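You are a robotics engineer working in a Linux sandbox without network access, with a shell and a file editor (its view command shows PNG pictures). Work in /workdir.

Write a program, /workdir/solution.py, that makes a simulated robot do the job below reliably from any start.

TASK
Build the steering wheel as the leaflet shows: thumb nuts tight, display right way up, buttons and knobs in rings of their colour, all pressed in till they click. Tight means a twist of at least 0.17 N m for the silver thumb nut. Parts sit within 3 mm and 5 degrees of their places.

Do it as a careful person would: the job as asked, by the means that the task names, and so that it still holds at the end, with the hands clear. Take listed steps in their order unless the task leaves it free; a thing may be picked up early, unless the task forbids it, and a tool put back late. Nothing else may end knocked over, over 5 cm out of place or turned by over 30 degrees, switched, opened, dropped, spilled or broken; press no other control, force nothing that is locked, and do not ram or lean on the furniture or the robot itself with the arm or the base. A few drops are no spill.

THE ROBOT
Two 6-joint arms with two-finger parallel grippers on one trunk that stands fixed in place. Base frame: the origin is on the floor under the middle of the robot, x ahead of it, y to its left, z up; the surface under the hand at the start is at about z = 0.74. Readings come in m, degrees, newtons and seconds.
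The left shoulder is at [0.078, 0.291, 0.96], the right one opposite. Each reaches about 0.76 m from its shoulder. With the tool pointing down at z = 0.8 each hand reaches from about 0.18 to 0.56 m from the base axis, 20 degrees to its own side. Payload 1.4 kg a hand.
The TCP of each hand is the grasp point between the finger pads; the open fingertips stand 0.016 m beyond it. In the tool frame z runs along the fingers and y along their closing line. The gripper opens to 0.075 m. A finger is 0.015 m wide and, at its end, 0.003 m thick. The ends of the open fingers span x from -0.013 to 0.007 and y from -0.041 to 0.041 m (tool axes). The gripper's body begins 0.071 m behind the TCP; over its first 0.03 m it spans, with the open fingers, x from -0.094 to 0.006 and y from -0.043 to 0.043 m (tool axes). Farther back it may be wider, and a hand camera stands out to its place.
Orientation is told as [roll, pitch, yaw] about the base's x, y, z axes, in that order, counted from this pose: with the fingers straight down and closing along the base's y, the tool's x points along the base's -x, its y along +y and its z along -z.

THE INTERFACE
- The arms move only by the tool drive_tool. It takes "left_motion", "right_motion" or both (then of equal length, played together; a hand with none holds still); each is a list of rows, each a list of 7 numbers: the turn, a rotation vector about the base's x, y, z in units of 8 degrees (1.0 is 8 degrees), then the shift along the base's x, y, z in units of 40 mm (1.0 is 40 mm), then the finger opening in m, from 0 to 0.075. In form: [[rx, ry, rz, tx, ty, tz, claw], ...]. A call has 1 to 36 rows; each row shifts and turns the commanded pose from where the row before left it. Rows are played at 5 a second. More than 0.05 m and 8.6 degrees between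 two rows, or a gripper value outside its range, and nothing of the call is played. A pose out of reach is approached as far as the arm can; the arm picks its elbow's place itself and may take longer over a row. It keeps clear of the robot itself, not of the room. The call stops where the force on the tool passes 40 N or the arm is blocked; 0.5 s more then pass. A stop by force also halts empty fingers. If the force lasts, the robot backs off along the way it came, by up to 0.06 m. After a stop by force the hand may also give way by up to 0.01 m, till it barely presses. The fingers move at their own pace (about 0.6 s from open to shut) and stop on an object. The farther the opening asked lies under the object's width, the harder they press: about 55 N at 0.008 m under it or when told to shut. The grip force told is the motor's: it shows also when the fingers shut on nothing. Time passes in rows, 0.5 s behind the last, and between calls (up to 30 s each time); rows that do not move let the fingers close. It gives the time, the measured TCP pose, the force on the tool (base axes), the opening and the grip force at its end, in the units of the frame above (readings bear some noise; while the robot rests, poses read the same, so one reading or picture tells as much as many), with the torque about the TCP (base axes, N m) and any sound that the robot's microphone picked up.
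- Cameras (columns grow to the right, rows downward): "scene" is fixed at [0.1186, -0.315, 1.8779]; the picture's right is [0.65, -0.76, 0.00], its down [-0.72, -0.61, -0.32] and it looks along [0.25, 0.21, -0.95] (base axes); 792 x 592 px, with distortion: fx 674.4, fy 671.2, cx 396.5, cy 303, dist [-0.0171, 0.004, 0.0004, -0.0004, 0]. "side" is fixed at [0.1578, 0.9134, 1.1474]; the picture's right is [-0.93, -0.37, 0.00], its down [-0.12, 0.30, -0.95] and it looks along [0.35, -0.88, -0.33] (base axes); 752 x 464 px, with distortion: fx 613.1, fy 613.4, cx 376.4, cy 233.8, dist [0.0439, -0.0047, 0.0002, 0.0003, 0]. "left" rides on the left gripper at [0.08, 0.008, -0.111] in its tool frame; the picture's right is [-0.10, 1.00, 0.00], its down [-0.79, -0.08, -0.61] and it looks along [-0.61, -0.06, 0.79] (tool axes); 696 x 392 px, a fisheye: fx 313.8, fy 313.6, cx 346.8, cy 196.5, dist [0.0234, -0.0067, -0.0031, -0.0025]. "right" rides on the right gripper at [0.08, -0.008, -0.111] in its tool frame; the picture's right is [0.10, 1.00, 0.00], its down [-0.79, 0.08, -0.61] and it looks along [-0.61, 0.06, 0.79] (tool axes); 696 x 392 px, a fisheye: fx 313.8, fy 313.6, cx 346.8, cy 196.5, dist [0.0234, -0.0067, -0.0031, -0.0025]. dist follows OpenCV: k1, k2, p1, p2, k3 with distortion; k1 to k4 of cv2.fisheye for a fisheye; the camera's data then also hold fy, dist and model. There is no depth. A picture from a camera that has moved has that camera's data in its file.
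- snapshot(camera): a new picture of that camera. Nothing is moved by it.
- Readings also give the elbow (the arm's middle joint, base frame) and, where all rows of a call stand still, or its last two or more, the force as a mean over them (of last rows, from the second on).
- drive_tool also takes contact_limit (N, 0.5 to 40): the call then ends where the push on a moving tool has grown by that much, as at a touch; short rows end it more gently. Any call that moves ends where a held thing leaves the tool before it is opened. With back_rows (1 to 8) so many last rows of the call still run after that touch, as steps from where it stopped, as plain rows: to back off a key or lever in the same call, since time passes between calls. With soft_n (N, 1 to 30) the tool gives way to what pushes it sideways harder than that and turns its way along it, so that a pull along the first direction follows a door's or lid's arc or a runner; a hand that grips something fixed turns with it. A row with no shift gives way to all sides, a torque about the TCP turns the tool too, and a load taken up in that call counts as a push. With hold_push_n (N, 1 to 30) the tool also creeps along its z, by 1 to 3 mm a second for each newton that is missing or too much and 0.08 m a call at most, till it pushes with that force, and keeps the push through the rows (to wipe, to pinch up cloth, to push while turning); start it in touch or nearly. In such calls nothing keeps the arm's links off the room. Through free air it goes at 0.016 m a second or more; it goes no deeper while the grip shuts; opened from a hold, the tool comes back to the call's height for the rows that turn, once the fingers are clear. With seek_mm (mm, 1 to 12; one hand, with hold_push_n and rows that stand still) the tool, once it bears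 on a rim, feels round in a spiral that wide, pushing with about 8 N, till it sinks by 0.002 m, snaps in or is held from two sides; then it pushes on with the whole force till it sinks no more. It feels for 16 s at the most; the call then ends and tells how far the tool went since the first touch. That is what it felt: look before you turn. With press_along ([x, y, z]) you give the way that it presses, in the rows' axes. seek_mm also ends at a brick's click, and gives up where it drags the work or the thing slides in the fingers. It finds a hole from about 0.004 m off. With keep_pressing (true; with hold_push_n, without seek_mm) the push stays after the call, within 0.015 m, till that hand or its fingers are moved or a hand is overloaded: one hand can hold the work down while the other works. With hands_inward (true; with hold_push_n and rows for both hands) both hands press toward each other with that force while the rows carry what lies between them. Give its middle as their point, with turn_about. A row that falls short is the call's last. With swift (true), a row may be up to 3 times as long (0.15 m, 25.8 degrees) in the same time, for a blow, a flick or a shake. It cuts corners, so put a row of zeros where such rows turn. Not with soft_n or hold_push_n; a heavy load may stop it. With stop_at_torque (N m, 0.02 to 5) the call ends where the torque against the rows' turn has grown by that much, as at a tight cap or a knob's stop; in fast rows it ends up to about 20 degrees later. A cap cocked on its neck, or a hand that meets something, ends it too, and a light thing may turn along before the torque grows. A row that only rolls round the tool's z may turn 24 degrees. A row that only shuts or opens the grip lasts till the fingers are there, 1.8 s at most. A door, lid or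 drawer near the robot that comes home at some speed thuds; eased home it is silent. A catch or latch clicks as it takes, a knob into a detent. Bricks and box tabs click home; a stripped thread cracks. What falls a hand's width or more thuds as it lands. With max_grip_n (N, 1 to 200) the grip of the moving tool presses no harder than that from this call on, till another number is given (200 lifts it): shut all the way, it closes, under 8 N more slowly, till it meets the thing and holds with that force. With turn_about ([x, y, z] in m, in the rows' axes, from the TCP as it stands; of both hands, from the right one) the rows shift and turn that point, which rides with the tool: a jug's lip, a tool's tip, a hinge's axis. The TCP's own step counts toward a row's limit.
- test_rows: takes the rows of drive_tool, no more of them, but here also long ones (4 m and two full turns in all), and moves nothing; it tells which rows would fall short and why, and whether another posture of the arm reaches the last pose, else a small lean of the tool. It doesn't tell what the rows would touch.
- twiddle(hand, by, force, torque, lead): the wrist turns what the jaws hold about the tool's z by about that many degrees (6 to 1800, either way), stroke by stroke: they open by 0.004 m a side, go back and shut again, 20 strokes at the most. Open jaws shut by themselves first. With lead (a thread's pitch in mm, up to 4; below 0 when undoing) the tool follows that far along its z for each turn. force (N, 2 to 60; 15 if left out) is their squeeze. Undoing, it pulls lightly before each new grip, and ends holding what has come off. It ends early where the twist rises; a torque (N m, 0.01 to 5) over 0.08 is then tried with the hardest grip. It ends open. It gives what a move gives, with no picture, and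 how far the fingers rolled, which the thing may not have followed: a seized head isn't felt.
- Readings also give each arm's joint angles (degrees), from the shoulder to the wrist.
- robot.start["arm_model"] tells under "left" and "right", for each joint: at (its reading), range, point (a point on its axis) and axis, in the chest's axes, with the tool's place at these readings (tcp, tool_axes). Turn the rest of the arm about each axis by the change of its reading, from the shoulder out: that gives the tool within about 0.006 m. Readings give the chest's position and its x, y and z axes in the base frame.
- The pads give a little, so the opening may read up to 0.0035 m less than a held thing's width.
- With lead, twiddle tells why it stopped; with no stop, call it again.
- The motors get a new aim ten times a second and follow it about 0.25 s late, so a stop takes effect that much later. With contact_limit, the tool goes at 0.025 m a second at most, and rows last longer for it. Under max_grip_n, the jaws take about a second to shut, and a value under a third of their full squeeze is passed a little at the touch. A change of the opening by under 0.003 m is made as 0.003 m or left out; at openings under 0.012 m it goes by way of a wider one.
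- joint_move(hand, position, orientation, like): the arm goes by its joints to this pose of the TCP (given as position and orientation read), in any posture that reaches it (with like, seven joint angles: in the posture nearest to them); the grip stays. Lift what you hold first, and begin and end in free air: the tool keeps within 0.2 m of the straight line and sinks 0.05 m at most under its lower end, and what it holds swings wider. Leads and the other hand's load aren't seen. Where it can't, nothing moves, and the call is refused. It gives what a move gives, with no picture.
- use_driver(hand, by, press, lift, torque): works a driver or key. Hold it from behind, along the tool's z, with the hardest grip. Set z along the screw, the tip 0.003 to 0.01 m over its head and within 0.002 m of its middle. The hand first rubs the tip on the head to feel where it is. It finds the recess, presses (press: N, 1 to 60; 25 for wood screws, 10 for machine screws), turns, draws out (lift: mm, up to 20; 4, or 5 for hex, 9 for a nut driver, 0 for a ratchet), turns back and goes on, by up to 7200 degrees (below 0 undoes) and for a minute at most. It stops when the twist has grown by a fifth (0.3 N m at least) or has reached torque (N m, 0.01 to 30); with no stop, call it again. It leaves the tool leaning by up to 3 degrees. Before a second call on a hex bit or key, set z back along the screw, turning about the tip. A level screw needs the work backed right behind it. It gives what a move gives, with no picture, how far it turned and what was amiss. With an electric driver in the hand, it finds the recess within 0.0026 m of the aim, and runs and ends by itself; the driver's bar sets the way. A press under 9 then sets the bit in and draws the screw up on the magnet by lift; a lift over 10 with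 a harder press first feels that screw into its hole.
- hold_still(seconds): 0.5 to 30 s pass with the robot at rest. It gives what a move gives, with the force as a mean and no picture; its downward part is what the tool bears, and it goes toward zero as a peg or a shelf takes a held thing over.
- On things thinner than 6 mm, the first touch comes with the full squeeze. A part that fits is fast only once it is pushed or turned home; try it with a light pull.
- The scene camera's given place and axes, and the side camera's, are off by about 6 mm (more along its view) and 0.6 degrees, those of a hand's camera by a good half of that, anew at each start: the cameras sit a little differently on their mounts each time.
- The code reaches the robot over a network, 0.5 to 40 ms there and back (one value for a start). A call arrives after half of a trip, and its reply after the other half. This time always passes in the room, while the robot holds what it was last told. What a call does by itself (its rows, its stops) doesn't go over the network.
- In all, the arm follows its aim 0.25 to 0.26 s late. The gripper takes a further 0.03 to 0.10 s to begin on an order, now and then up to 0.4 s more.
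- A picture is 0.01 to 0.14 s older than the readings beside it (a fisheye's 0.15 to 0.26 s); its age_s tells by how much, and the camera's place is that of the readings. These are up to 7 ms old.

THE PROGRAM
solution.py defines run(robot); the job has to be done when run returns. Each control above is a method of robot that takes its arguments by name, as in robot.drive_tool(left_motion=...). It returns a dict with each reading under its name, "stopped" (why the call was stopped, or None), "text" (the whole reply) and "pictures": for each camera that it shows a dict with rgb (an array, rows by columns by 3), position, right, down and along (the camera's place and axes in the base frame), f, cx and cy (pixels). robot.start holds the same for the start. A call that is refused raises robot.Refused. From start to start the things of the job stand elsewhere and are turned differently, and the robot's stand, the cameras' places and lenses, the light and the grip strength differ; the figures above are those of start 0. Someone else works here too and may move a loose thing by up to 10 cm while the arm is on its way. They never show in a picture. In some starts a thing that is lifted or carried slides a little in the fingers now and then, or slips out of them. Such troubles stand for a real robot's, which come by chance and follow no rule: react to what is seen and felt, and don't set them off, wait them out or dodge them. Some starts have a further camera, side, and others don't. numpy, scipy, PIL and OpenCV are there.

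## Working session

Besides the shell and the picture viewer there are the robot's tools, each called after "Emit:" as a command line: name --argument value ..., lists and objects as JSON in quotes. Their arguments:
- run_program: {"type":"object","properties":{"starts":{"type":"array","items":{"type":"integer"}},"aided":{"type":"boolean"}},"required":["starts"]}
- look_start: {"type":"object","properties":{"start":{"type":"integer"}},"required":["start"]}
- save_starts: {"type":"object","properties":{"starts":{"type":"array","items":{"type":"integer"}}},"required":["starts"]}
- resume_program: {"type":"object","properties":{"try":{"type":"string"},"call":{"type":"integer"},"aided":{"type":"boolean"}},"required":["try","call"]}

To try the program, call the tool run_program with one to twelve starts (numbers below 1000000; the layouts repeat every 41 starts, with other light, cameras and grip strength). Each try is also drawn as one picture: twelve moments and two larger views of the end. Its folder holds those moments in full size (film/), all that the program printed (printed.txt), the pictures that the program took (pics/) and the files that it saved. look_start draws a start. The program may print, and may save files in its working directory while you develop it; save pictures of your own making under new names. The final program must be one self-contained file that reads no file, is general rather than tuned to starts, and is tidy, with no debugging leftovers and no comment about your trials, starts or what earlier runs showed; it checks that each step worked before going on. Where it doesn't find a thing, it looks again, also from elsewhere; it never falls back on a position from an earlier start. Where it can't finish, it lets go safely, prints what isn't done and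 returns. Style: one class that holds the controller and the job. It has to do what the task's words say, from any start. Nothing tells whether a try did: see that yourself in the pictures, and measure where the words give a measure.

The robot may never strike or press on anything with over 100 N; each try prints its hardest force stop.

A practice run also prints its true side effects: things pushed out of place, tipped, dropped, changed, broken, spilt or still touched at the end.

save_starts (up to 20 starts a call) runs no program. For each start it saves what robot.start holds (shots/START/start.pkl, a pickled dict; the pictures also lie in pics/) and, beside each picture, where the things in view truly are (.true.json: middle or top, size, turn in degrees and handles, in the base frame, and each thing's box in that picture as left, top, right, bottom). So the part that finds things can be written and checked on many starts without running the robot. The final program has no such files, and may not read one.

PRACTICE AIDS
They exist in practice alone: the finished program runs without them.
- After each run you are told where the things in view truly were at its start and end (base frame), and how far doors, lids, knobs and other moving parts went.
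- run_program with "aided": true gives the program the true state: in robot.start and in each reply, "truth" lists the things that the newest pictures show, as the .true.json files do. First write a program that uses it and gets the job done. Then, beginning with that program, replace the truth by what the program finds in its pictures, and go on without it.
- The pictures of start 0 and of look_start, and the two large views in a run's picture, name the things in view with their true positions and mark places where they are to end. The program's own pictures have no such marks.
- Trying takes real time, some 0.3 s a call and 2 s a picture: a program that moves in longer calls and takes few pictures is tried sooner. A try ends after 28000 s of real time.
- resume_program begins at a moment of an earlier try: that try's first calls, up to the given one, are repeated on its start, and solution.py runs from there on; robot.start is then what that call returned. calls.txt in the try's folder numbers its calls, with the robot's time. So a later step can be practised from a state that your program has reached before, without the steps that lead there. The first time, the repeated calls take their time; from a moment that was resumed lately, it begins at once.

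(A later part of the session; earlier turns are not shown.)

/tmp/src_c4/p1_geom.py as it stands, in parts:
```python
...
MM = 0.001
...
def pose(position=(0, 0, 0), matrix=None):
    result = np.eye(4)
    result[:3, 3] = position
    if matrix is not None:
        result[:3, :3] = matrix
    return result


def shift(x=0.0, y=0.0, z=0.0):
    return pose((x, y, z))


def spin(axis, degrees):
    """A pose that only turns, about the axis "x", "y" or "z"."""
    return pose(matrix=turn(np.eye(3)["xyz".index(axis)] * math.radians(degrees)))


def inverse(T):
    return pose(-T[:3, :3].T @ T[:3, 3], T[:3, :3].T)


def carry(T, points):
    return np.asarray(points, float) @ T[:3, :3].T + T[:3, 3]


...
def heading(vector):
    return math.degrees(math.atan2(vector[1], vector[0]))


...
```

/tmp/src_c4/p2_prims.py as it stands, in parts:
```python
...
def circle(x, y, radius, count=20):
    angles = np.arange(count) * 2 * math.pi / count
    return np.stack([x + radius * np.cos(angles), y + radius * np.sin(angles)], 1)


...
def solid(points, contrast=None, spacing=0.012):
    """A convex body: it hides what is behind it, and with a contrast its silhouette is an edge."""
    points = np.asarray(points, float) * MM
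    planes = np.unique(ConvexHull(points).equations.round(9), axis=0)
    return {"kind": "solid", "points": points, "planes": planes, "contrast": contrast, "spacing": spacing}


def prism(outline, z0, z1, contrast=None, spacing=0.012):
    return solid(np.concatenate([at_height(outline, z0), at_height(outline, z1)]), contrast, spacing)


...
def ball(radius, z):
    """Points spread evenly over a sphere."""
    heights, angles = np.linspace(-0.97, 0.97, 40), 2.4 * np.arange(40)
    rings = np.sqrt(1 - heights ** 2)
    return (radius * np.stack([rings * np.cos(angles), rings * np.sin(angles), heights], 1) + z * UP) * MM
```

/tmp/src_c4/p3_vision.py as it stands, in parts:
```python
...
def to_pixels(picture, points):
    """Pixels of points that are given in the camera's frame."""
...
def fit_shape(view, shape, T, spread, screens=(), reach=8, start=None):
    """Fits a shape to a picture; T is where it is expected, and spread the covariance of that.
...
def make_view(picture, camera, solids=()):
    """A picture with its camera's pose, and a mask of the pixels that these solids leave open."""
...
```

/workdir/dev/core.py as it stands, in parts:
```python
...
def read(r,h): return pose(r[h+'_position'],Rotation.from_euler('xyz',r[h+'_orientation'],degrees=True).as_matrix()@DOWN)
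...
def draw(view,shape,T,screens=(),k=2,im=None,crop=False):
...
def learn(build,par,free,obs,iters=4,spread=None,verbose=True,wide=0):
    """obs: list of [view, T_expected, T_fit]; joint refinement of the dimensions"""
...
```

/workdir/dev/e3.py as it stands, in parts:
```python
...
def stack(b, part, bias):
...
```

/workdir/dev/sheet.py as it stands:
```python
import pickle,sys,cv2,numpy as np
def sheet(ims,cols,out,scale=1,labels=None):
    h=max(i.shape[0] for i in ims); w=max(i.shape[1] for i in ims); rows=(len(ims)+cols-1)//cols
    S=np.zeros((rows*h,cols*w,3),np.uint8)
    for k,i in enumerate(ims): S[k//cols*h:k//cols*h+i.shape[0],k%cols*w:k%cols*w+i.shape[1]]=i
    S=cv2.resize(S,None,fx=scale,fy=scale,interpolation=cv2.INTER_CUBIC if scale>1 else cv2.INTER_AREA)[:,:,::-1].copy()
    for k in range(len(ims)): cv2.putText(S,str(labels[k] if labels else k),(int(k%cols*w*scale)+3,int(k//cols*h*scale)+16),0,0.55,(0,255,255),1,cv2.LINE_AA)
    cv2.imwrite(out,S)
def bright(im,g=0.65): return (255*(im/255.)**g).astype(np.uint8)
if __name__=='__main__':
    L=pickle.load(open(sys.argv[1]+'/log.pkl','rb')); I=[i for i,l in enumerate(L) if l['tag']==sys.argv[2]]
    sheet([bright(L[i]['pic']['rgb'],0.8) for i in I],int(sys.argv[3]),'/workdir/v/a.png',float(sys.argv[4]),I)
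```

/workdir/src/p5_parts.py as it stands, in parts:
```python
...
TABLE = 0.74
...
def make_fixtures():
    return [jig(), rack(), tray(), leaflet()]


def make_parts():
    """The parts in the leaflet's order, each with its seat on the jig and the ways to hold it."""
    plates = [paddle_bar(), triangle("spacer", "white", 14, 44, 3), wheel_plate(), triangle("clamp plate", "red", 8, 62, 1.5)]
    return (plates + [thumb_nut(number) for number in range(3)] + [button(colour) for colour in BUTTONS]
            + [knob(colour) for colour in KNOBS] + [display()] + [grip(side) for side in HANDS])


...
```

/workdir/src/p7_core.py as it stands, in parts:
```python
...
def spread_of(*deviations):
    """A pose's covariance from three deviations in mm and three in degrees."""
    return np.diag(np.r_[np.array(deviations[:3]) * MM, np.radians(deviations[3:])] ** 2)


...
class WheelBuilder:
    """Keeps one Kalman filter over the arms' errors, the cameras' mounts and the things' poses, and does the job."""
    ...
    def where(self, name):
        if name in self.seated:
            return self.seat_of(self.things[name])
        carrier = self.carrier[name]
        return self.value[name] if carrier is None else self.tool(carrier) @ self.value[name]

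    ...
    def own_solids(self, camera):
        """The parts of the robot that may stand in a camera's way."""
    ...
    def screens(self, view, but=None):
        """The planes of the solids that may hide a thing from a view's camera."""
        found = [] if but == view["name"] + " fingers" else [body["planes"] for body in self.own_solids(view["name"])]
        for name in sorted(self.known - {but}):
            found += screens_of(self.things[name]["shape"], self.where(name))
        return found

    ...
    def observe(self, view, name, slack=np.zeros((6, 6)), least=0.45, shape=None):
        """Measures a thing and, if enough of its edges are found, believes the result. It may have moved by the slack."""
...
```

View /workdir/v/a.png

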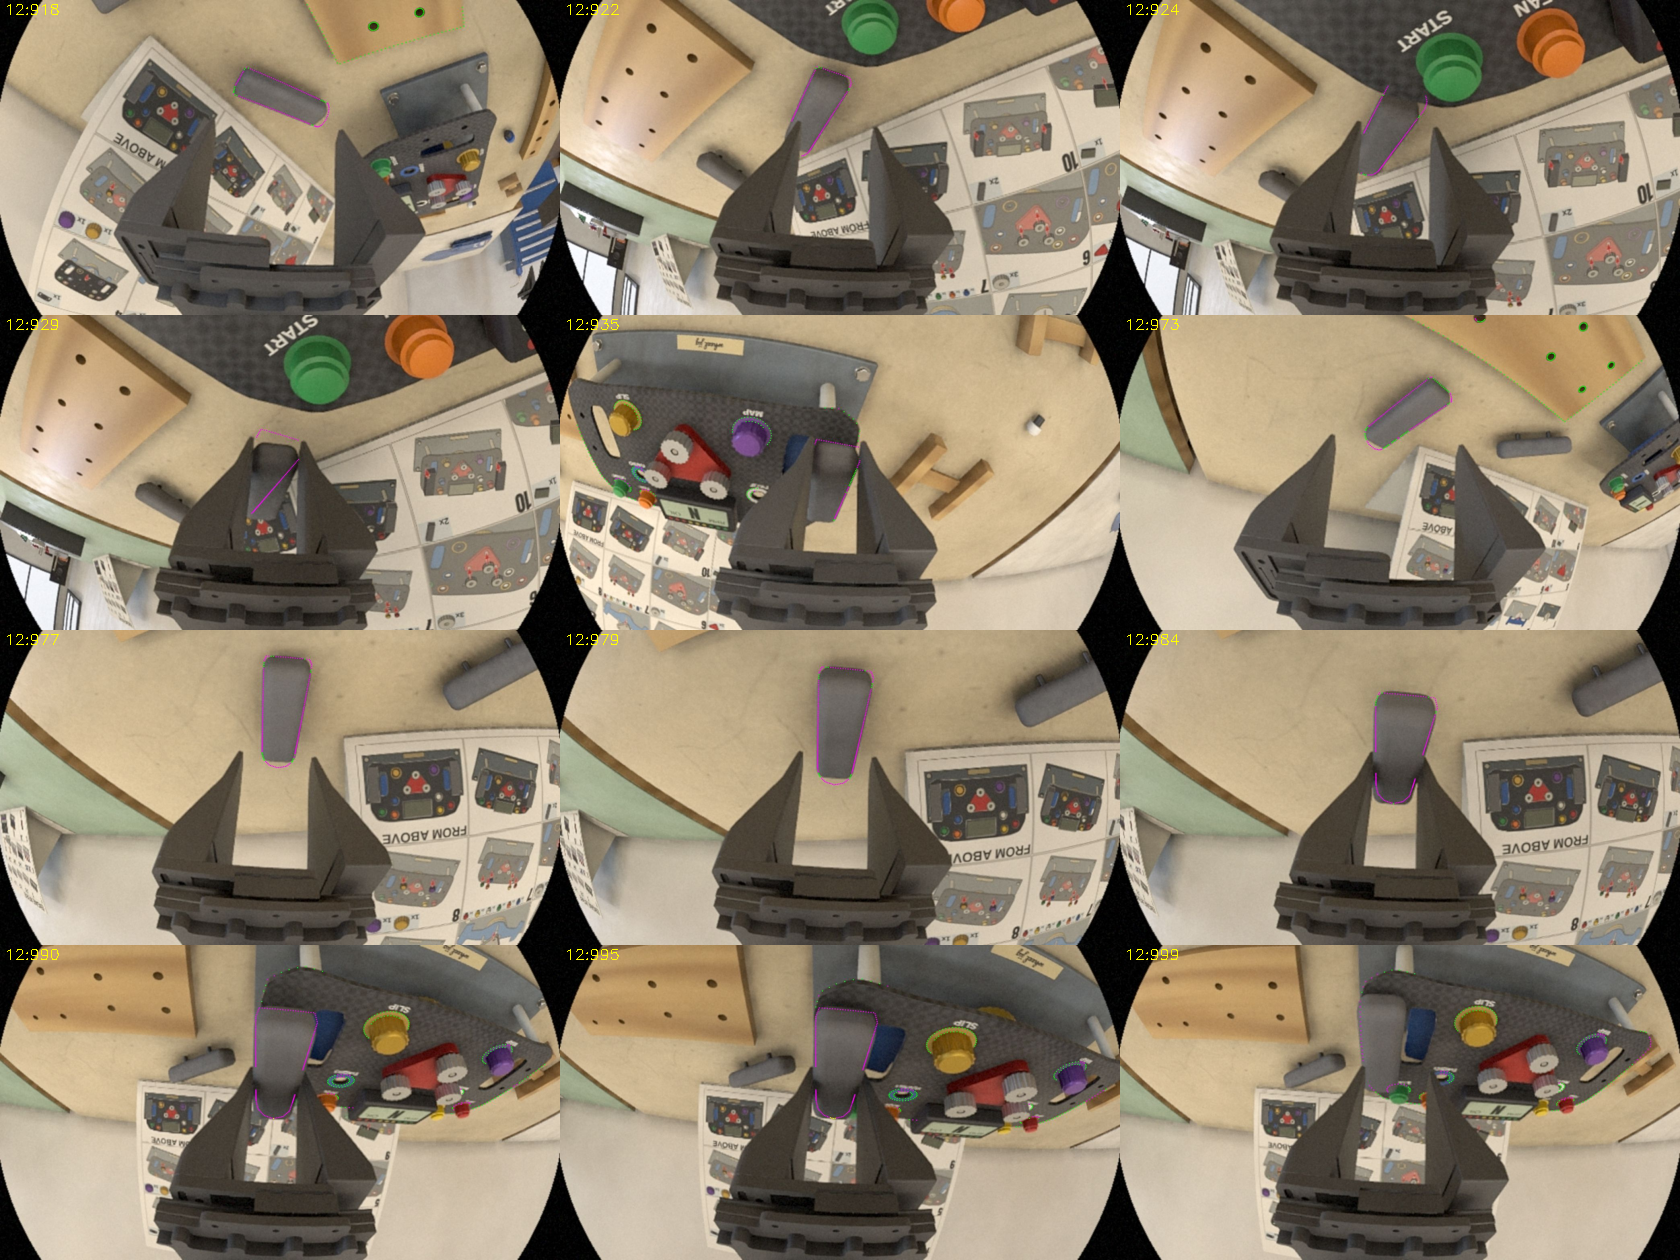

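```bash
cd /workdir && cat dev/core.py dev/bel.py && python - <<'E'
import cv2,glob,numpy as np
def crop(s,n,x0,y0,x1,y1,z):
    im=cv2.imread(glob.glob(f'runs/018_start{s}/pics/{n:03d}_*.png')[0]); im=(255*(im/255.)**.6).astype(np.uint8)
    return cv2.resize(im[y0:y1,x0:x1],None,fx=z,fy=z,interpolation=cv2.INTER_CUBIC)
A=[crop(12,973,290,60,610,200,4),crop(12,977,300,20,460,180,4),crop(12,984,530,0,690,160,4),crop(12,999,280,40,440,200,4),crop(12,984,280,60,440,220,4)]
cv2.imwrite('v/a.png',np.vstack([A[0],np.hstack(A[1:3]),np.hstack(A[3:5])]))
E
```

```text
import pickle,sys
import glob
exec(compile(''.join(open(f).read() for f in sorted(glob.glob('/workdir/src/p*.py'))),'src','exec'))
from sheet import sheet,bright
DOWN=np.diag([-1.,1.,-1.])
def read(r,h): return pose(r[h+'_position'],Rotation.from_euler('xyz',r[h+'_orientation'],degrees=True).as_matrix()@DOWN)
def gripper(w,g=0.0):
    S=[]
    for s in (1,-1):
        h=w*500
        P=[(7,0,16),(-4,0,16),(7,2.5,16),(-4,2.5,16),(7,0,-62),(7,30,-62),(-75,0,-62),(-75,28,-62)]
        S.append(solid([(x,s*(y+h),z) for x,y,z in P]))
    S.append(prism(rectangle(-94,12,-70,70),-90,-56))
    return S
def hview(l,camera=None):
    p=l['pic']; C=told_camera(p); U,_,V=np.linalg.svd(C[:3,:3]); C[:3,:3]=U@V
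    if l['cam'] not in HANDS: return make_view(p,C)
    T=read(l['read'],l['cam'])
    if camera is not None: T=camera@inverse(C)@T; C=camera
    return make_view(p,C,screens_of(gripper(l['read'][l['cam']+'_grip_width']),T))
def draw(view,shape,T,screens=(),k=2,im=None,crop=False):
    if im is None: im=cv2.resize(bright(view['picture']['rgb'],.8),None,fx=k,fy=k,interpolation=cv2.INTER_CUBIC)
    t=edge_table(view,shape,T,screens,3)
    if t is None: return im
    ok=(t['weights']*np.exp(-.5*(t['offsets']/.8)**2)).sum(1)>.2
    for p,o in zip(t['pixels'],ok): cv2.circle(im,tuple(np.round(((p+.5)*k-.5)*8).astype(int)),8,(0,255,0) if o else (255,0,255),-1,cv2.LINE_AA,3)
    if crop:
        c=(t['pixels'].min(0)+t['pixels'].max(0))/2*k; im=cv2.getRectSubPix(im,(crop,crop),tuple(map(float,c)))
    return im
def cov(*s): 
    s=np.array(s,float); return np.diag(np.r_[s[:3]*MM,np.radians(s[3:])]**2)
def learn(build,par,free,obs,iters=4,spread=None,verbose=True,wide=0):
    """obs: list of [view, T_expected, T_fit]; joint refinement of the dimensions"""
    for it in range(iters):
        shape=build(par); alt=[build({**par,k:par[k]+1e-4}) for k in free]
        H=np.eye(len(free))*0.05; g=np.zeros(len(free)); rs=[]
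        for o in obs:
            view,T0,T=o[:3]; sp=spread if len(o)<4 else o[3]
            w=max(1.0,(wide or 1.8)*(1-it/max(iters-3,1)))
            t=edge_table(view,shape,T,(),int(2.5*w+2))
            if t is None: continue
            T=o[2]=nudge(T,settle_edges(t,np.linalg.inv(sp),step_between(T,T0),[w]*4)[0])
            t=edge_table(view,shape,T,(),int(2.5*w+2))
            if t is None: continue
            b=t['weights']*np.exp(-.5*(t['offsets']/w)**2); tot=b.sum(1); tr=tot/(tot+.15); r=(b*t['offsets']).sum(1)/(tot+1e-9)
            eye=carry(inverse(T),view['camera'][:3,3]); P0=visible_edges(shape,eye)[0]; Jp=np.zeros((len(r),len(free)))
            for j,a in enumerate(alt):
                P1=visible_edges(a,eye)[0]
                if P1.shape!=P0.shape: continue
                d=(P1-P0)[t['keep']]@T[:3,:3].T/1e-4; d[np.linalg.norm(d,axis=1)>0.02]=0
                Jp[:,j]=(d*t['jacobian'][:,:3]).sum(1)
            J=t['jacobian']; pri=np.linalg.inv(sp); A=J.T@(J*tr[:,None])+pri; B=J.T@(Jp*tr[:,None]); ga=J.T@(tr*r)+pri@step_between(T,T0)
            H+=Jp.T@(Jp*tr[:,None])-B.T@np.linalg.solve(A,B); g+=Jp.T@(tr*r)-B.T@np.linalg.solve(A,ga); rs.append((np.sqrt((tr*r*r).sum()/tr.sum()),tr.mean()/.85))
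        d=np.linalg.solve(H,g)
        for k,x in zip(free,d): par[k]+=x
    if verbose:
        print('rms,share',np.round(np.mean(rs,0),3),'min share',np.round(np.min(rs,0)[1],2)); sd=np.sqrt(np.diag(np.linalg.inv(H)))
        print(' '.join(f'{k}={par[k]:.2f}({s:.2f})' for k,s in zip(free,sd)))
    return par
from core import *
PARTS=make_parts(); FIX=make_fixtures()
def load(f):
    d=pickle.load(open(f,'rb')); b=WheelBuilder.__new__(WheelBuilder); b.resting={}; b.seated=[]; b.__dict__.update(d['belief']); b.reading=d['reading']
    b.parts,b.fixtures=PARTS,FIX; b.things={p['name']:p for p in FIX+PARTS}
    if 'shapes' in d: b.known=set(d['shapes'])
    v={**make_view(d['picture'],b.where(d['name']+' camera')),'name':d['name']}
    return b,v,d
def rect(v,T,x0,x1,y0,y1,k=3):
    X,Y=np.meshgrid(np.arange(x0,x1,1/k),np.arange(y1,y0,-1/k))
    P=carry(T,np.stack([X,Y,0*X],-1)*MM); px=to_pixels(v['picture'],carry(inverse(v['camera']),P))
    return cv2.remap(v['picture']['rgb'],px[...,0].astype(np.float32),px[...,1].astype(np.float32),cv2.INTER_CUBIC)
def grid(im,x0,x1,y0,y1,k=3,step=20):
    im=im.copy()
    for x in range(int(np.ceil(x0/step))*step,x1,step): cv2.line(im,(int((x-x0)*k),0),(int((x-x0)*k),8),(255,255,0)); cv2.putText(im,str(x),(int((x-x0)*k)-10,20),0,.35,(255,255,0))
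    for y in range(int(np.ceil(y0/step))*step,y1,step): cv2.line(im,(0,int((y1-y)*k)),(8,int((y1-y)*k)),(255,255,0)); cv2.putText(im,str(y),(10,int((y1-y)*k)+4),0,.35,(255,255,0))
    return imTraceback (most recent call last):
  File "<stdin>", line 5, in <module>
  File "<stdin>", line 3, in crop
IndexError: list index out of range
```

View /workdir/v/a.png

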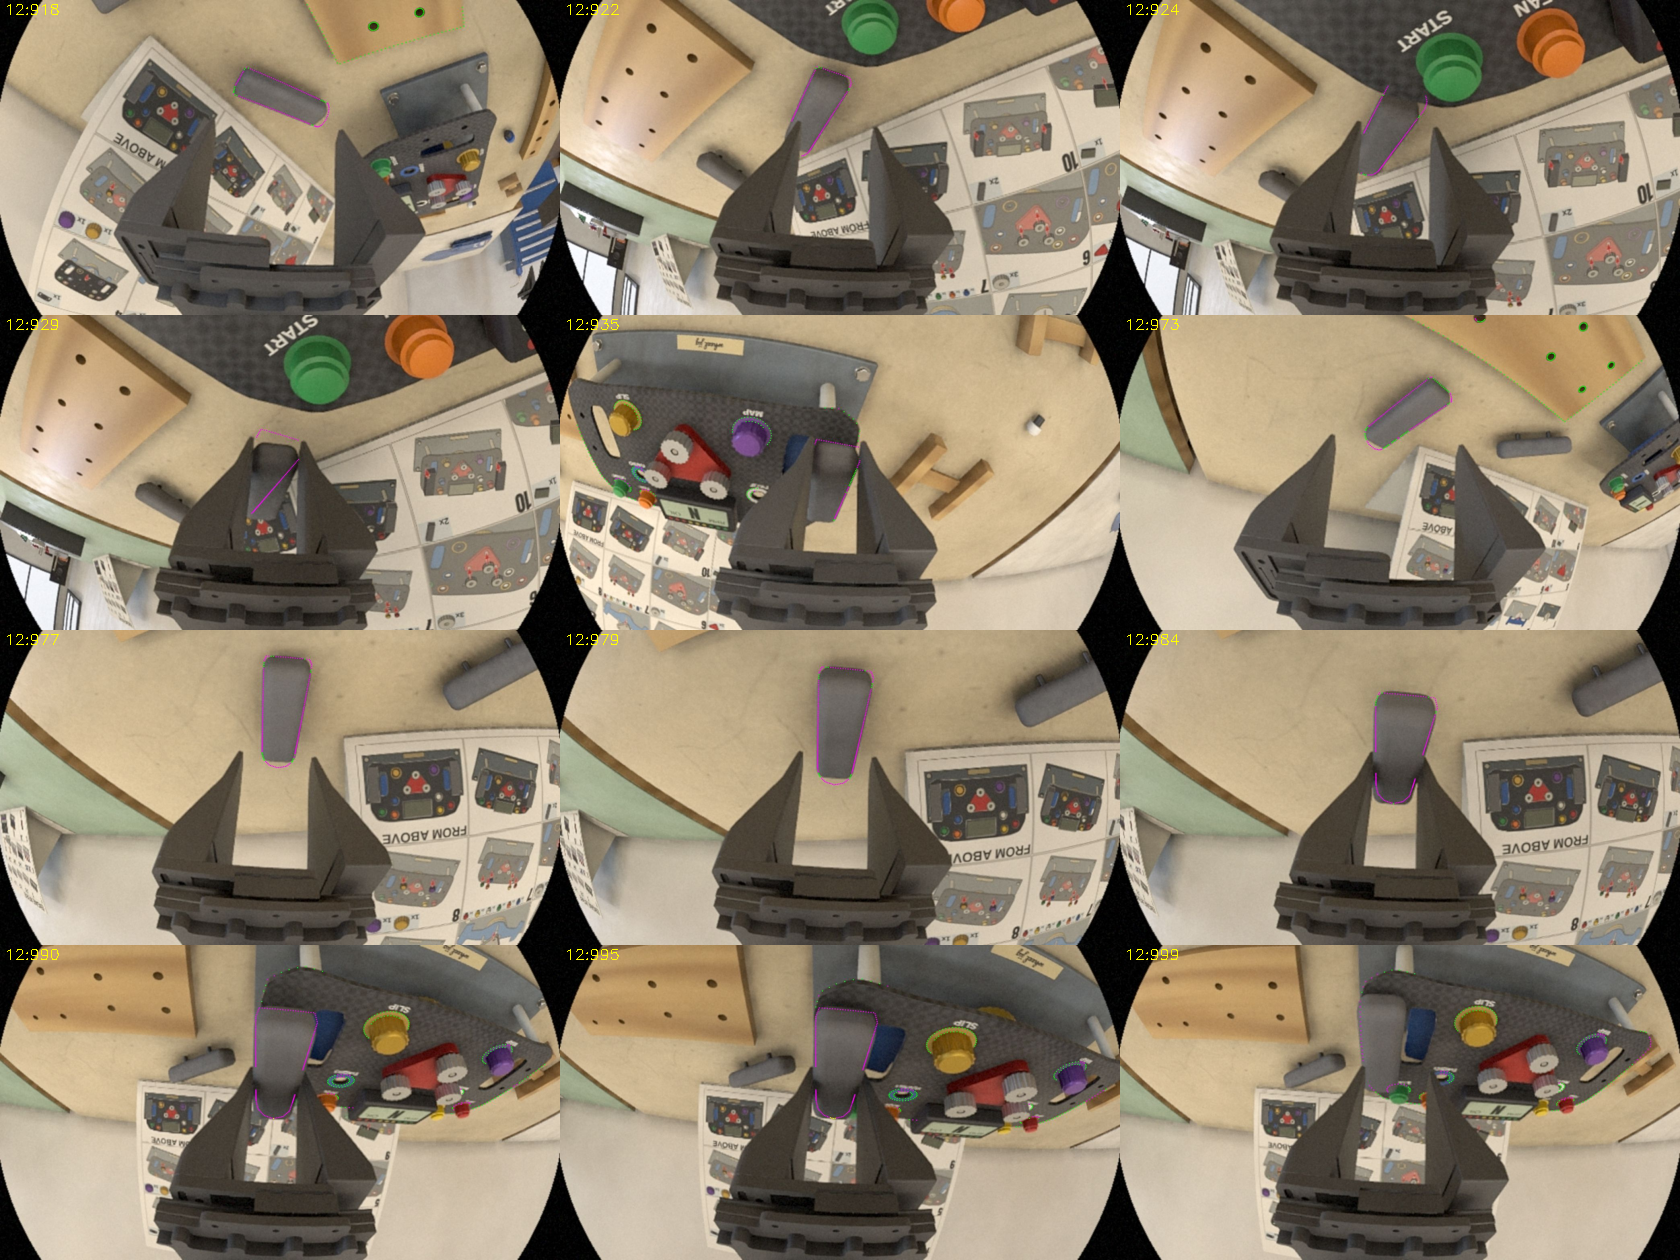

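```bash
cd /workdir && ls runs/018_start12/pics | wc -l; ls runs/018_start12/pics | sort -n | tail -8;  ls runs/018_start12/pics | sort -n | head -8; ls runs/018_start12/s*.pkl | wc -l; ls runs/018_start27/pics | sort -n | tail -3
```

```text
786
1245_right.json
1245_right.png
1251_right.json
1251_right.png
1253_right.json
1253_right.png
1255_right.json
1255_right.png
000_left.json
000_left.png
000_right.json
000_right.png
000_scene.json
000_scene.png
000_side.json
000_side.png
389
973_right.png
975_right.json
975_right.png
```

```bash
cd /workdir && head -20 runs/018_start12/calls.txt; wc -l runs/018_start12/calls.txt; tail -3 runs/018_start12/calls.txt; tail -3 runs/018_start12/log.txt; python - <<'E'
import glob,os
a=sorted(int(os.path.basename(f)[1:5]) for f in glob.glob('runs/018_start12/s*.pkl'))
b=sorted(int(os.path.basename(f).split('_')[0]) for f in glob.glob('runs/018_start12/pics/*.png') if '000_' not in f[-15:] or '1000' in f)
print(len(a),len(b)); print([(x,y-x) for x,y in zip(a,b)][::12])
E
```

```text
1 4.4 s drive_tool
2 8.7 s drive_tool
3 8.7 s snapshot
4 27.6 s drive_tool
5 27.6 s snapshot
6 30.6 s drive_tool
7 30.6 s snapshot
8 33.1 s drive_tool
9 33.1 s snapshot
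10 36.9 s drive_tool
11 36.9 s snapshot
12 39.8 s drive_tool
13 39.8 s snapshot
14 43.4 s drive_tool
15 43.4 s snapshot
16 49.1 s drive_tool
17 49.1 s snapshot
18 53.8 s drive_tool
19 53.8 s snapshot
20 56.9 s drive_tool
1189 runs/018_start12/calls.txt
1187 2532.7 s snapshot
1188 2534.7 s drive_tool
1189 2540.8 s drive_tool
[1188] GIVE UP right grip
[1189]     d r n28 t2541  F [-0.2 -0.1 -0.6] tz -0.02 w41.0 g0  
[1189] END t2541
389 389
[(3, 1), (30, 8), (64, 16), (95, 22), (123, 25), (156, 30), (189, 32), (253, 39), (324, 45), (389, 49), (425, 50), (459, 51), (496, 53), (531, 53), (566, 54), (598, 55), (632, 56), (668, 57), (706, 58), (737, 59), (775, 60), (811, 61), (843, 62), (877, 62), (906, 63), (938, 63), (975, 64), (1006, 65), (1039, 66), (1072, 66), (1105, 66), (1141, 67), (1172, 68)]
```

```bash
cd /workdir && cat > dev/bel.py <<'E'
from core import *
import os,functools
PARTS=make_parts(); FIX=make_fixtures()
@functools.lru_cache(None)
def picmap(d):
    a=sorted(int(os.path.basename(f)[1:5]) for f in glob.glob(d+'/s[0-9]*.pkl'))
    b=sorted((int(os.path.basename(f).split('_')[0]),f) for f in glob.glob(d+'/pics/*.png') if not os.path.basename(f).startswith('000_'))
    return dict(zip(a,[f for _,f in b[len(b)-len(a):]]))
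def rundir(run,s): return glob.glob(f'/workdir/runs/*{run}_start{s}')[0]
def raw(run,s,n): return cv2.imread(picmap(rundir(run,s))[n])[:,:,::-1].copy()
def load(run,s,n):
    d=pickle.load(open(f'{rundir(run,s)}/s{n:04d}.pkl','rb')); b=WheelBuilder.__new__(WheelBuilder); b.__dict__.update(d['belief']); b.reading=d['reading']
    b.parts,b.fixtures=PARTS,FIX; b.things={p['name']:p for p in FIX+PARTS}; b.spread=d['spread'].astype(float); b.random=np.random.default_rng(0); b.held=None
    d['picture']['rgb']=raw(run,s,n)
    v={**make_view(d['picture'],b.where(d['name']+' camera'),b.own_solids(d['name'])),'name':d['name']}
    return b,v,d
def rect(v,T,x0,x1,y0,y1,k=3):
    X,Y=np.meshgrid(np.arange(x0,x1,1/k),np.arange(y1,y0,-1/k))
    P=carry(T,np.stack([X,Y,0*X],-1)*MM); px=to_pixels(v['picture'],carry(inverse(v['camera']),P))
    return cv2.remap(v['picture']['rgb'],px[...,0].astype(np.float32),px[...,1].astype(np.float32),cv2.INTER_CUBIC)
def grid(im,x0,x1,y0,y1,k=3,step=20):
    im=im.copy()
    for x in range(int(np.ceil(x0/step))*step,x1,step): cv2.line(im,(int((x-x0)*k),0),(int((x-x0)*k),8),(255,255,0)); cv2.putText(im,str(x),(int((x-x0)*k)-10,20),0,.35,(255,255,0))
    for y in range(int(np.ceil(y0/step))*step,y1,step): cv2.line(im,(0,int((y1-y)*k)),(8,int((y1-y)*k)),(255,255,0)); cv2.putText(im,str(y),(10,int((y1-y)*k)+4),0,.35,(255,255,0))
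    return im
def save(ims,cols=3):
    h=max(i.shape[0] for i in ims); w=max(i.shape[1] for i in ims); ims=[np.pad(i,((0,h-i.shape[0]),(0,w-i.shape[1]),(0,0))) for i in ims]; cols=min(cols,len(ims))
    ims+=[0*ims[0]]*(-len(ims)%cols); cv2.imwrite('/workdir/v/a.png',np.vstack([np.hstack(ims[i:i+cols]) for i in range(0,len(ims),cols)])[:,:,::-1])
def crop(im,x0,y0,x1,y1,z,g=.6): return cv2.resize((255*(im[y0:y1,x0:x1]/255.)**g).astype(np.uint8),None,fx=z,fy=z,interpolation=cv2.INTER_CUBIC)
E
python - <<'E'
import re
s=open('/workdir/dev/M').read()
s=s.replace("im=cv2.imread(glob.glob(f'{d}/pics/{int(n):03d}_*.png')[0]);","import os; A=sorted(int(os.path.basename(f)[1:5]) for f in glob.glob(d+'/s[0-9]*.pkl')); B=sorted((int(os.path.basename(f).split('_')[0]),f) for f in glob.glob(d+'/pics/*.png') if not os.path.basename(f).startswith('000_')); im=cv2.imread(B[len(B)-len(A)+A.index(int(n))][1]);")
open('/workdir/dev/M','w').write(s)
E
cd dev && python - <<'E'
from bel import *
R=lambda n:raw('018',12,n)
save([crop(R(973),280,60,440,220,3),crop(R(973),450,60,610,220,3),crop(R(977),280,20,440,180,3),crop(R(984),530,0,690,160,3),crop(R(999),260,40,420,200,3),crop(R(984),270,60,430,220,3)])
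E
```

```text
(no output)
```

View /workdir/v/a.png

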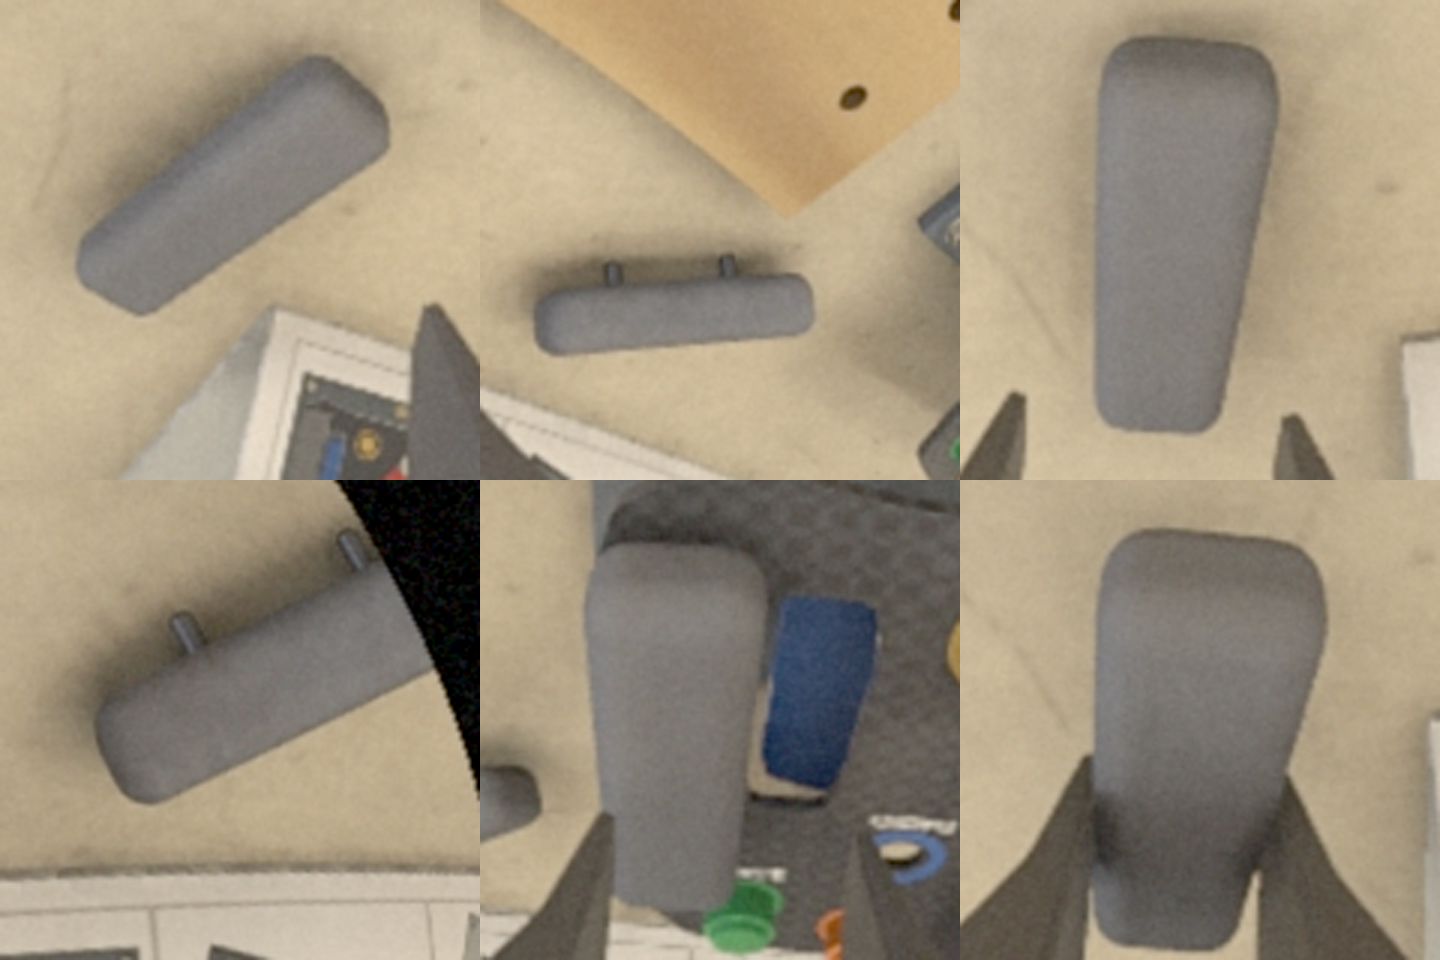

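```bash
cd /workdir/dev && cat > g3.py <<'E'
from bel import *
from scipy.optimize import least_squares
np.set_printoptions(precision=2,suppress=True,linewidth=200)
SP=ball(1,0)[::1]/MM
SP=np.array([(math.cos(e)*math.cos(a),math.cos(e)*math.sin(a),math.sin(e)) for e in np.radians([0,22.5,45,67.5,90]) for a in np.radians([0,22.5,45,67.5,90])])
def body(p):
    pts=[]
    for sx in (1,-1):
        for sy in (1,-1):
            for sz in (1,-1):
                r=np.array([p['rx'],p['ry'],p['rt'] if sz>0 else p['rb']])
                pts+=list((np.array([p['a'],p['b'],p['h']/2])-r+SP*r)*(sx,sy,sz)+(0,0,p['h']/2))
    return np.array(pts)
def build(p): return [solid(body(p),(-1.5,0,.7),.006)]+[prism(circle(x,0,p['pr'],12),-p['pl'],0,(-1.5,0,.7),.003) for x in (-p['px'],p['px'])]
par=dict(a=45,b=14,h=20,rx=6,ry=6,rt=6,rb=6,pr=2.8,pl=8,px=20)
if __name__=='__main__':
    ims=[];obs=[]
    for s,n,name in [(12,973,'right grip'),(12,975,'right grip'),(12,977,'right grip'),(12,979,'right grip'),(12,920,'left grip'),(12,922,'left grip'),(27,804,'left grip'),(27,806,'left grip'),(27,808,'left grip'),(27,836,'right grip'),(27,838,'right grip'),(27,840,'right grip')]:
        try: b,v,d=load('018',s,n)
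        except Exception as e: print(s,n,'no'); continue
        T=b.where(name); 
        f=max((fit_shape(v,build(par),T,spread_of(5,5,1,20,20,5),b.screens(v,name),12,T@spin('x',a)) for a in (-30,0,30)),key=lambda f:f['share'])
        print(s,n,f['share'],f['count'],f['pose'][:3,3]*1e3,math.degrees(math.acos(f['pose'][2,2])))
        ims.append(draw(v,build(par),f['pose'],b.screens(v,name),k=3,crop=420))
    save(ims,4)
E
python g3.py; dev=1; cd ..; dev/L 018 27 801 845 150 | grep "see\|spot" | head -30
```

```text
12 973 0.7283194937325543 176 [ 615.41 -414.82  747.9 ] 5.732531384609546
12 975 0.8039979118180565 176 [ 614.62 -413.48  747.93] 3.1224940164017077
12 977 0.8149973492426232 232 [ 616.41 -414.8   748.92] 1.3961012261012582
12 979 0.8429550364080163 267 [ 612.94 -413.34  747.97] 0.539842557274117
12 920 0.8116206697299505 175 [ 612.53 -250.14  748.22] 3.3542201558449123
12 922 0.8222375439052604 164 [ 608.61 -248.41  747.93] 3.5924608908095292
27 804 0.9575173222367602 169 [ 513.36 -198.31  753.28] 1.7685320416773522
27 806 0.9543901655669694 148 [ 506.31 -196.95  752.9 ] 15.038464887960465
27 808 0.9510583624616025 206 [ 507.89 -197.65  753.06] 1.2249697583758328
27 836 0.8620764407719411 175 [ 274.94 -215.64  748.62] 3.991676938152516
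27 838 0.782913545513371 183 [ 283.05 -212.84  747.65] 1.4452527424440302
27 840 0.7965985930977998 227 [ 285.36 -211.69  747.81] 0.8164730294632209
[804] see l tray ok 0.93 n212 [3.4 -1.5 5.6 -0.8 -0.2 0.5] sd [4.2 4.3 5.4 0.6 0.5 0.5] 
[804] spot l left grip 0.91 p1.02 e0.79 r-1 [509 -197 752 5 0] 
[806] see l tray ok 0.90 n185 [1. -0.8 4.7 -0.3 -0.3 -0.4] sd [4.4 3.8 5.1 0.5 0.5 0.5] 
[806] see l left grip ok 0.73/0.73 n118 [-3.2 0.6 0.8 -0. 0.2 -0.1] sd [1.1 0.8 0.7 0.2 0.2 0.4] 
[808] see l left grip ok 0.77/0.77 n161 [1.8 -1.7 3.8 -0.8 0.2 0.3] sd [3.6 3.7 4.7 0.6 0.5 0.6] 
[810] see l left grip ok 0.86 n150 [0. 0.1 0.4 0. -0.1 0.1] sd [1.7 1.6 2.4 0.4 0.3 0.3] 
[815] see l left grip NO 0.40/0.48 n97 [0.6 0.3 5.6 -0.9 -4.5 3.4] sd [1.5 1.5 1.5 2.1 2.9 2.] 
[817] see l left grip NO 0.20/0.44 n110 [0.7 2.4 -2. 3.6 5.6 2.9] sd [1.5 1.5 1.5 2.2 2.9 2.] 
[817] see l wheel plate ok 0.82/0.84 n163 [3.2 0.9 -0.2 -0. -0.1 0.3] sd [3.8 3.4 4.4 0.4 0.6 0.5] | true [498 54 800] y-90 t0 bel-true [9. 5.7 0.5] y
[819] see l left grip NO 0.21/0.28 n93 [0.6 -0.8 4.7 0.1 -2.7 -4.3] sd [1.5 1.5 1.5 2.2 2.9 2.] 
[819] see l wheel plate ok 0.75/0.76 n147 [-1.5 0.7 -2.2 0.1 0.4 0.1] sd [2.1 1.7 2.5 0.2 0.4 0.3] | true [498 54 800] y-90 t0 bel-true [9. 5.7 0.5] y
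[821] see l left grip NO 0.19/0.37 n101 [-0.4 -1.7 1.5 0.4 0.2 1.7] sd [1.5 1.5 1.6 2.2 2.9 2.] 
[821] see l wheel plate ok 0.76/0.77 n122 [0.1 0. -0. -0. -0. 0.] sd [1.8 1.2 2.2 0.2 0.3 0.2] | true [498 54 800] y-90 t0 bel-true [9. 5.7 0.5] y-88 
[824] see l left grip NO 0.16/0.41 n95 [0.6 -1.2 5.5 -1.5 -4.4 -2.6] sd [1.6 1.5 1.6 2.3 2.9 2.] 
[824] see l wheel plate ok 0.71/0.71 n119 [-0.3 0. 0.3 0. -0. 0.1] sd [3.9 3.3 4.6 0.4 0.7 0.5] | true [498 54 800] y-90 t0 bel-true [9. 5.7 0.5] y-88
[825] d l n2 t1650 {'hold_push_n': 8, 'seek_mm': 4} F [-4.8 2. 9.4] tz -0.01 w27.8 g51 {'went since the first tou': [-0.0159, 0.0052, -0.0006]}
[826] see l left grip ok WIDE 0.06/0.45 n143 [-7.7 2.6 -9.1 8.4 3.9 -3.1] sd [4. 2.4 4.3 5. 8.8 3.3] 
[826] see l wheel plate ok 0.63/0.63 n101 [-0.8 0.4 -3. 0.1 0.3 0.1] sd [4.3 3.7 5.2 0.5 0.8 0.6] | true [498 54 800] y-90 t0 bel-true [9. 5.7 0.5] y-
[830] see l wheel plate ok 0.66/0.67 n187 [-0.6 1.3 -1.5 0.1 0.3 0.2] sd [3.4 2.7 4.2 0.3 0.6 0.4] | true [498 54 800] y-90 t0 bel-true [9. 5.7 0.5] y
[830] seen_at_seat -> (None, '')
[834] spot r right grip 0.66 p0.87 e0.52 r0 [277 -214 748 36 0] 
[836] see r right grip ok 0.65/0.65 n134 [3.9 -5.4 -5.6 -0.9 1. -0.7] sd [4.7 3.6 2.2 0.5 0.6 0.8] 
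[838] see r right grip ok 0.70/0.70 n143 [-6.1 -1.4 -1.3 -0.2 0.6 0.2] sd [3.9 2.8 1.9 0.5 0.6 0.6] 
[840] see r right grip ok 0.68/0.68 n179 [-3.4 -1.1 0.1 -0.2 0.4 0.1] sd [2.1 1.5 1.4 0.4 0.5 0.3] 
[845] see r right grip ok 0.73/0.73 n189 [-1.4 -1.3 0.7 -0.7 1.9 1.5] sd [1.5 1.5 1.5 2.4 2.7 2.] 
```

View /workdir/v/a.png

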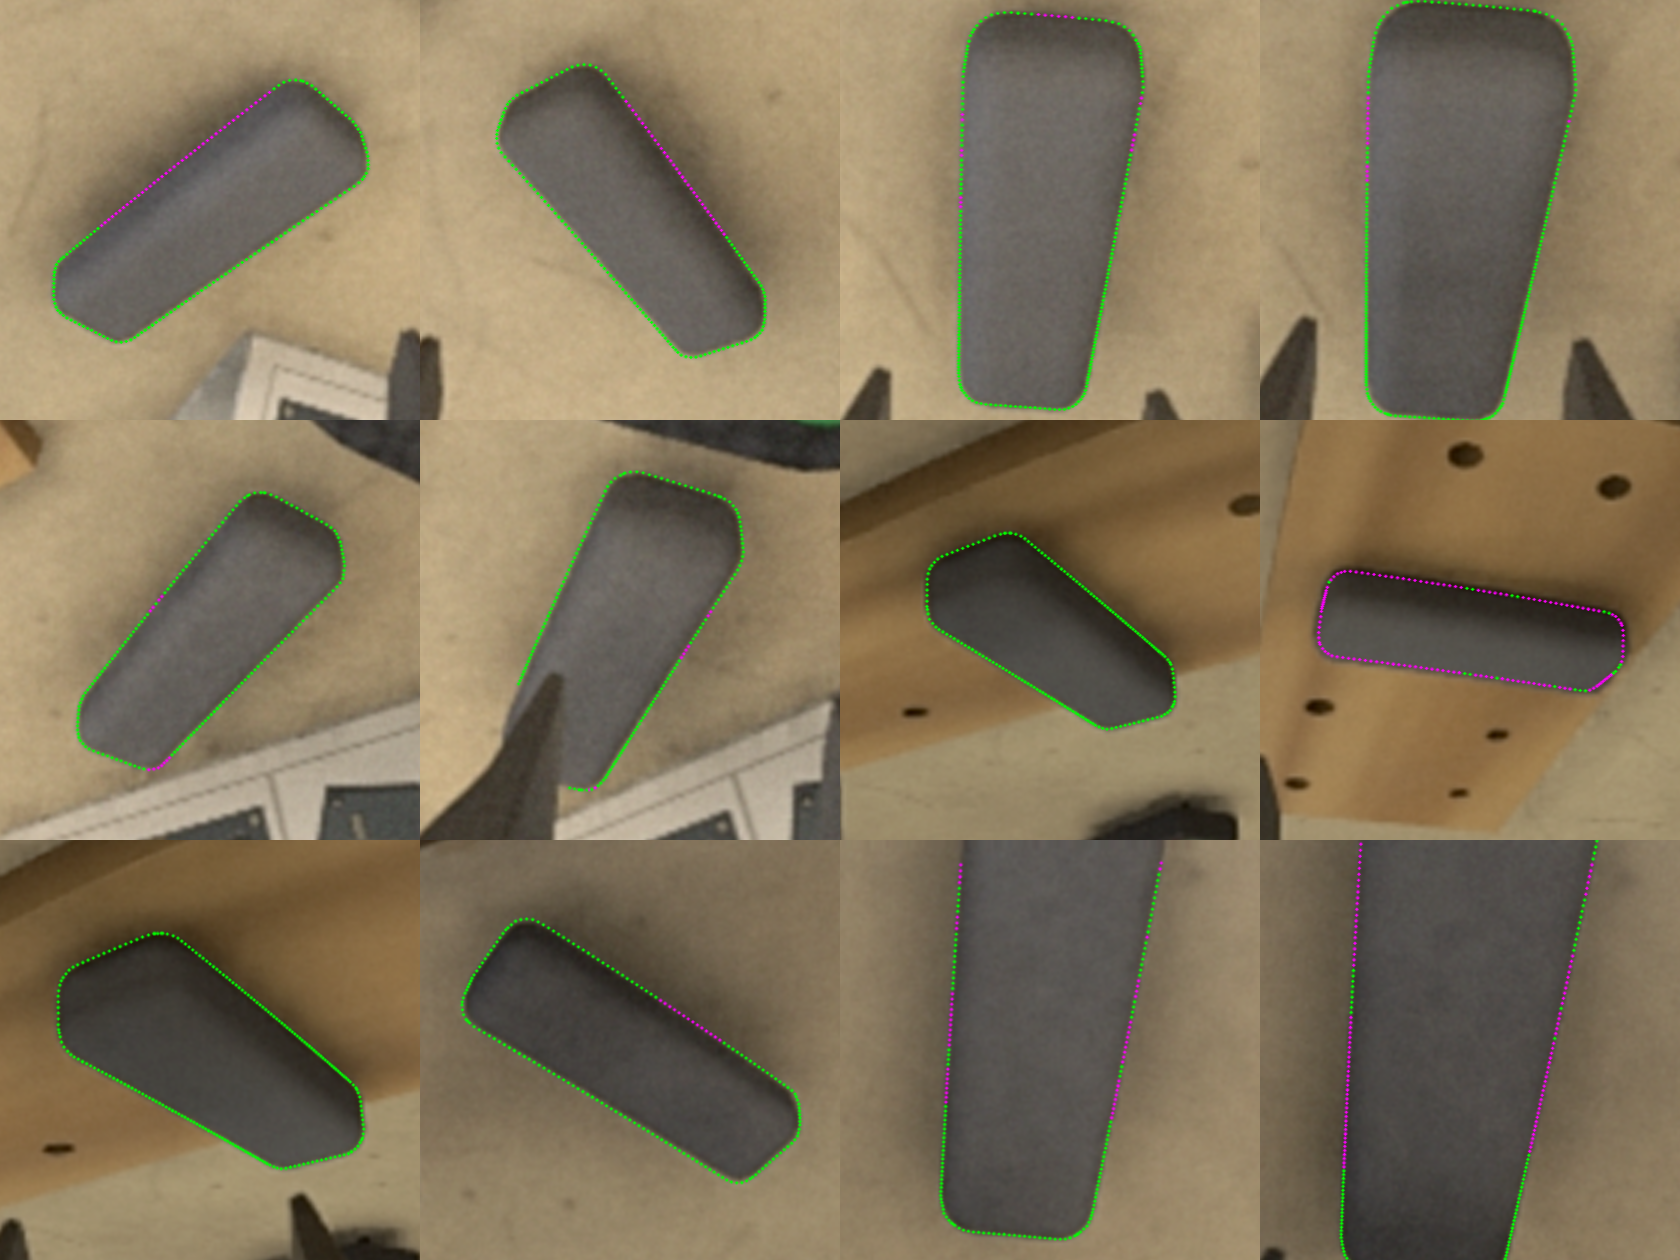

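```bash
cd /workdir/dev && cat > g4.py <<'E'
from g3 import *
obs=[]
for s,n,name in [(12,973,'right grip'),(12,975,'right grip'),(12,977,'right grip'),(12,979,'right grip'),(12,920,'left grip'),(27,804,'left grip'),(27,806,'left grip'),(27,808,'left grip'),(27,834,'right grip'),(27,836,'right grip'),(27,838,'right grip'),(27,840,'right grip')]:
    try: b,v,d=load('018',s,n+0)
    except Exception as e: print(s,n,'no'); continue
    try: b2,_,_=load('018',s,n+2)
    except Exception: b2=b
    T=b2.where(name) if n in (973,804,834) else b.where(name)
    if s==27 and n<820: b.observe(v,'tray'); v['camera']=b.where(v['name']+' camera'); T[2,3]=b.where('tray')[2,3]+.012
    f=fit_shape(v,build(par),T,spread_of(5,5,1,1,1,5),b.screens(v,name),12)
    obs.append([v,T,f['pose'],spread_of(5,5,2,.7,.7,5)])
# the one on its side
for n in (973,975):
    b,v,d=load('018',12,n); T=b.where('left grip'); T0=pose(T[:3,3]*(1,1,0)+(0,0,TABLE+.014))@spin('z',heading(T[:3,0]))
    f=max((fit_shape(v,build(par),T0@shift(y=dy*.01)@spin('x',a),spread_of(15,15,1,2,2,15),(),20) for a in (90,-90) for dy in (-3,-2,-1,0,1,2,3)),key=lambda f:f['share']*(f['count']>30)); print(f['share'],f['count'])
    if f['share']>.7: obs.append([v,f['pose'],f['pose'],spread_of(5,5,2,2,2,5)])
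learn(build,par,['a','b','h','rx','ry','rt','rb','pr','pl','px'],obs,10)
save([draw(o[0],build(par),o[2],(),k=3,crop=330) for o in obs],5)
E
python g4.py
```

```text
0.5898341060494247 137
0.7502694707520202 32Traceback (most recent call last):
  File "/workdir/dev/g4.py", line 17, in <module>
    learn(build,par,['a','b','h','rx','ry','rt','rb','pr','pl','px'],obs,10)
    ~~~~~^^^^^^^^^^^^^^^^^^^^^^^^^^^^^^^^^^^^^^^^^^^^^^^^^^^^^^^^^^^^^^^^^^^
  File "/workdir/dev/core.py", line 52, in learn
    J=t['jacobian']; pri=np.linalg.inv(sp); A=J.T@(J*tr[:,None])+pri; B=J.T@(Jp*tr[:,None]); ga=J.T@(tr*r)+pri@step_between(T,T0)
                                              ~~~~~~~~~~~~~~~~~~^~~~
ValueError: operands could not be broadcast together with shapes (7,7) (6,6) 
```

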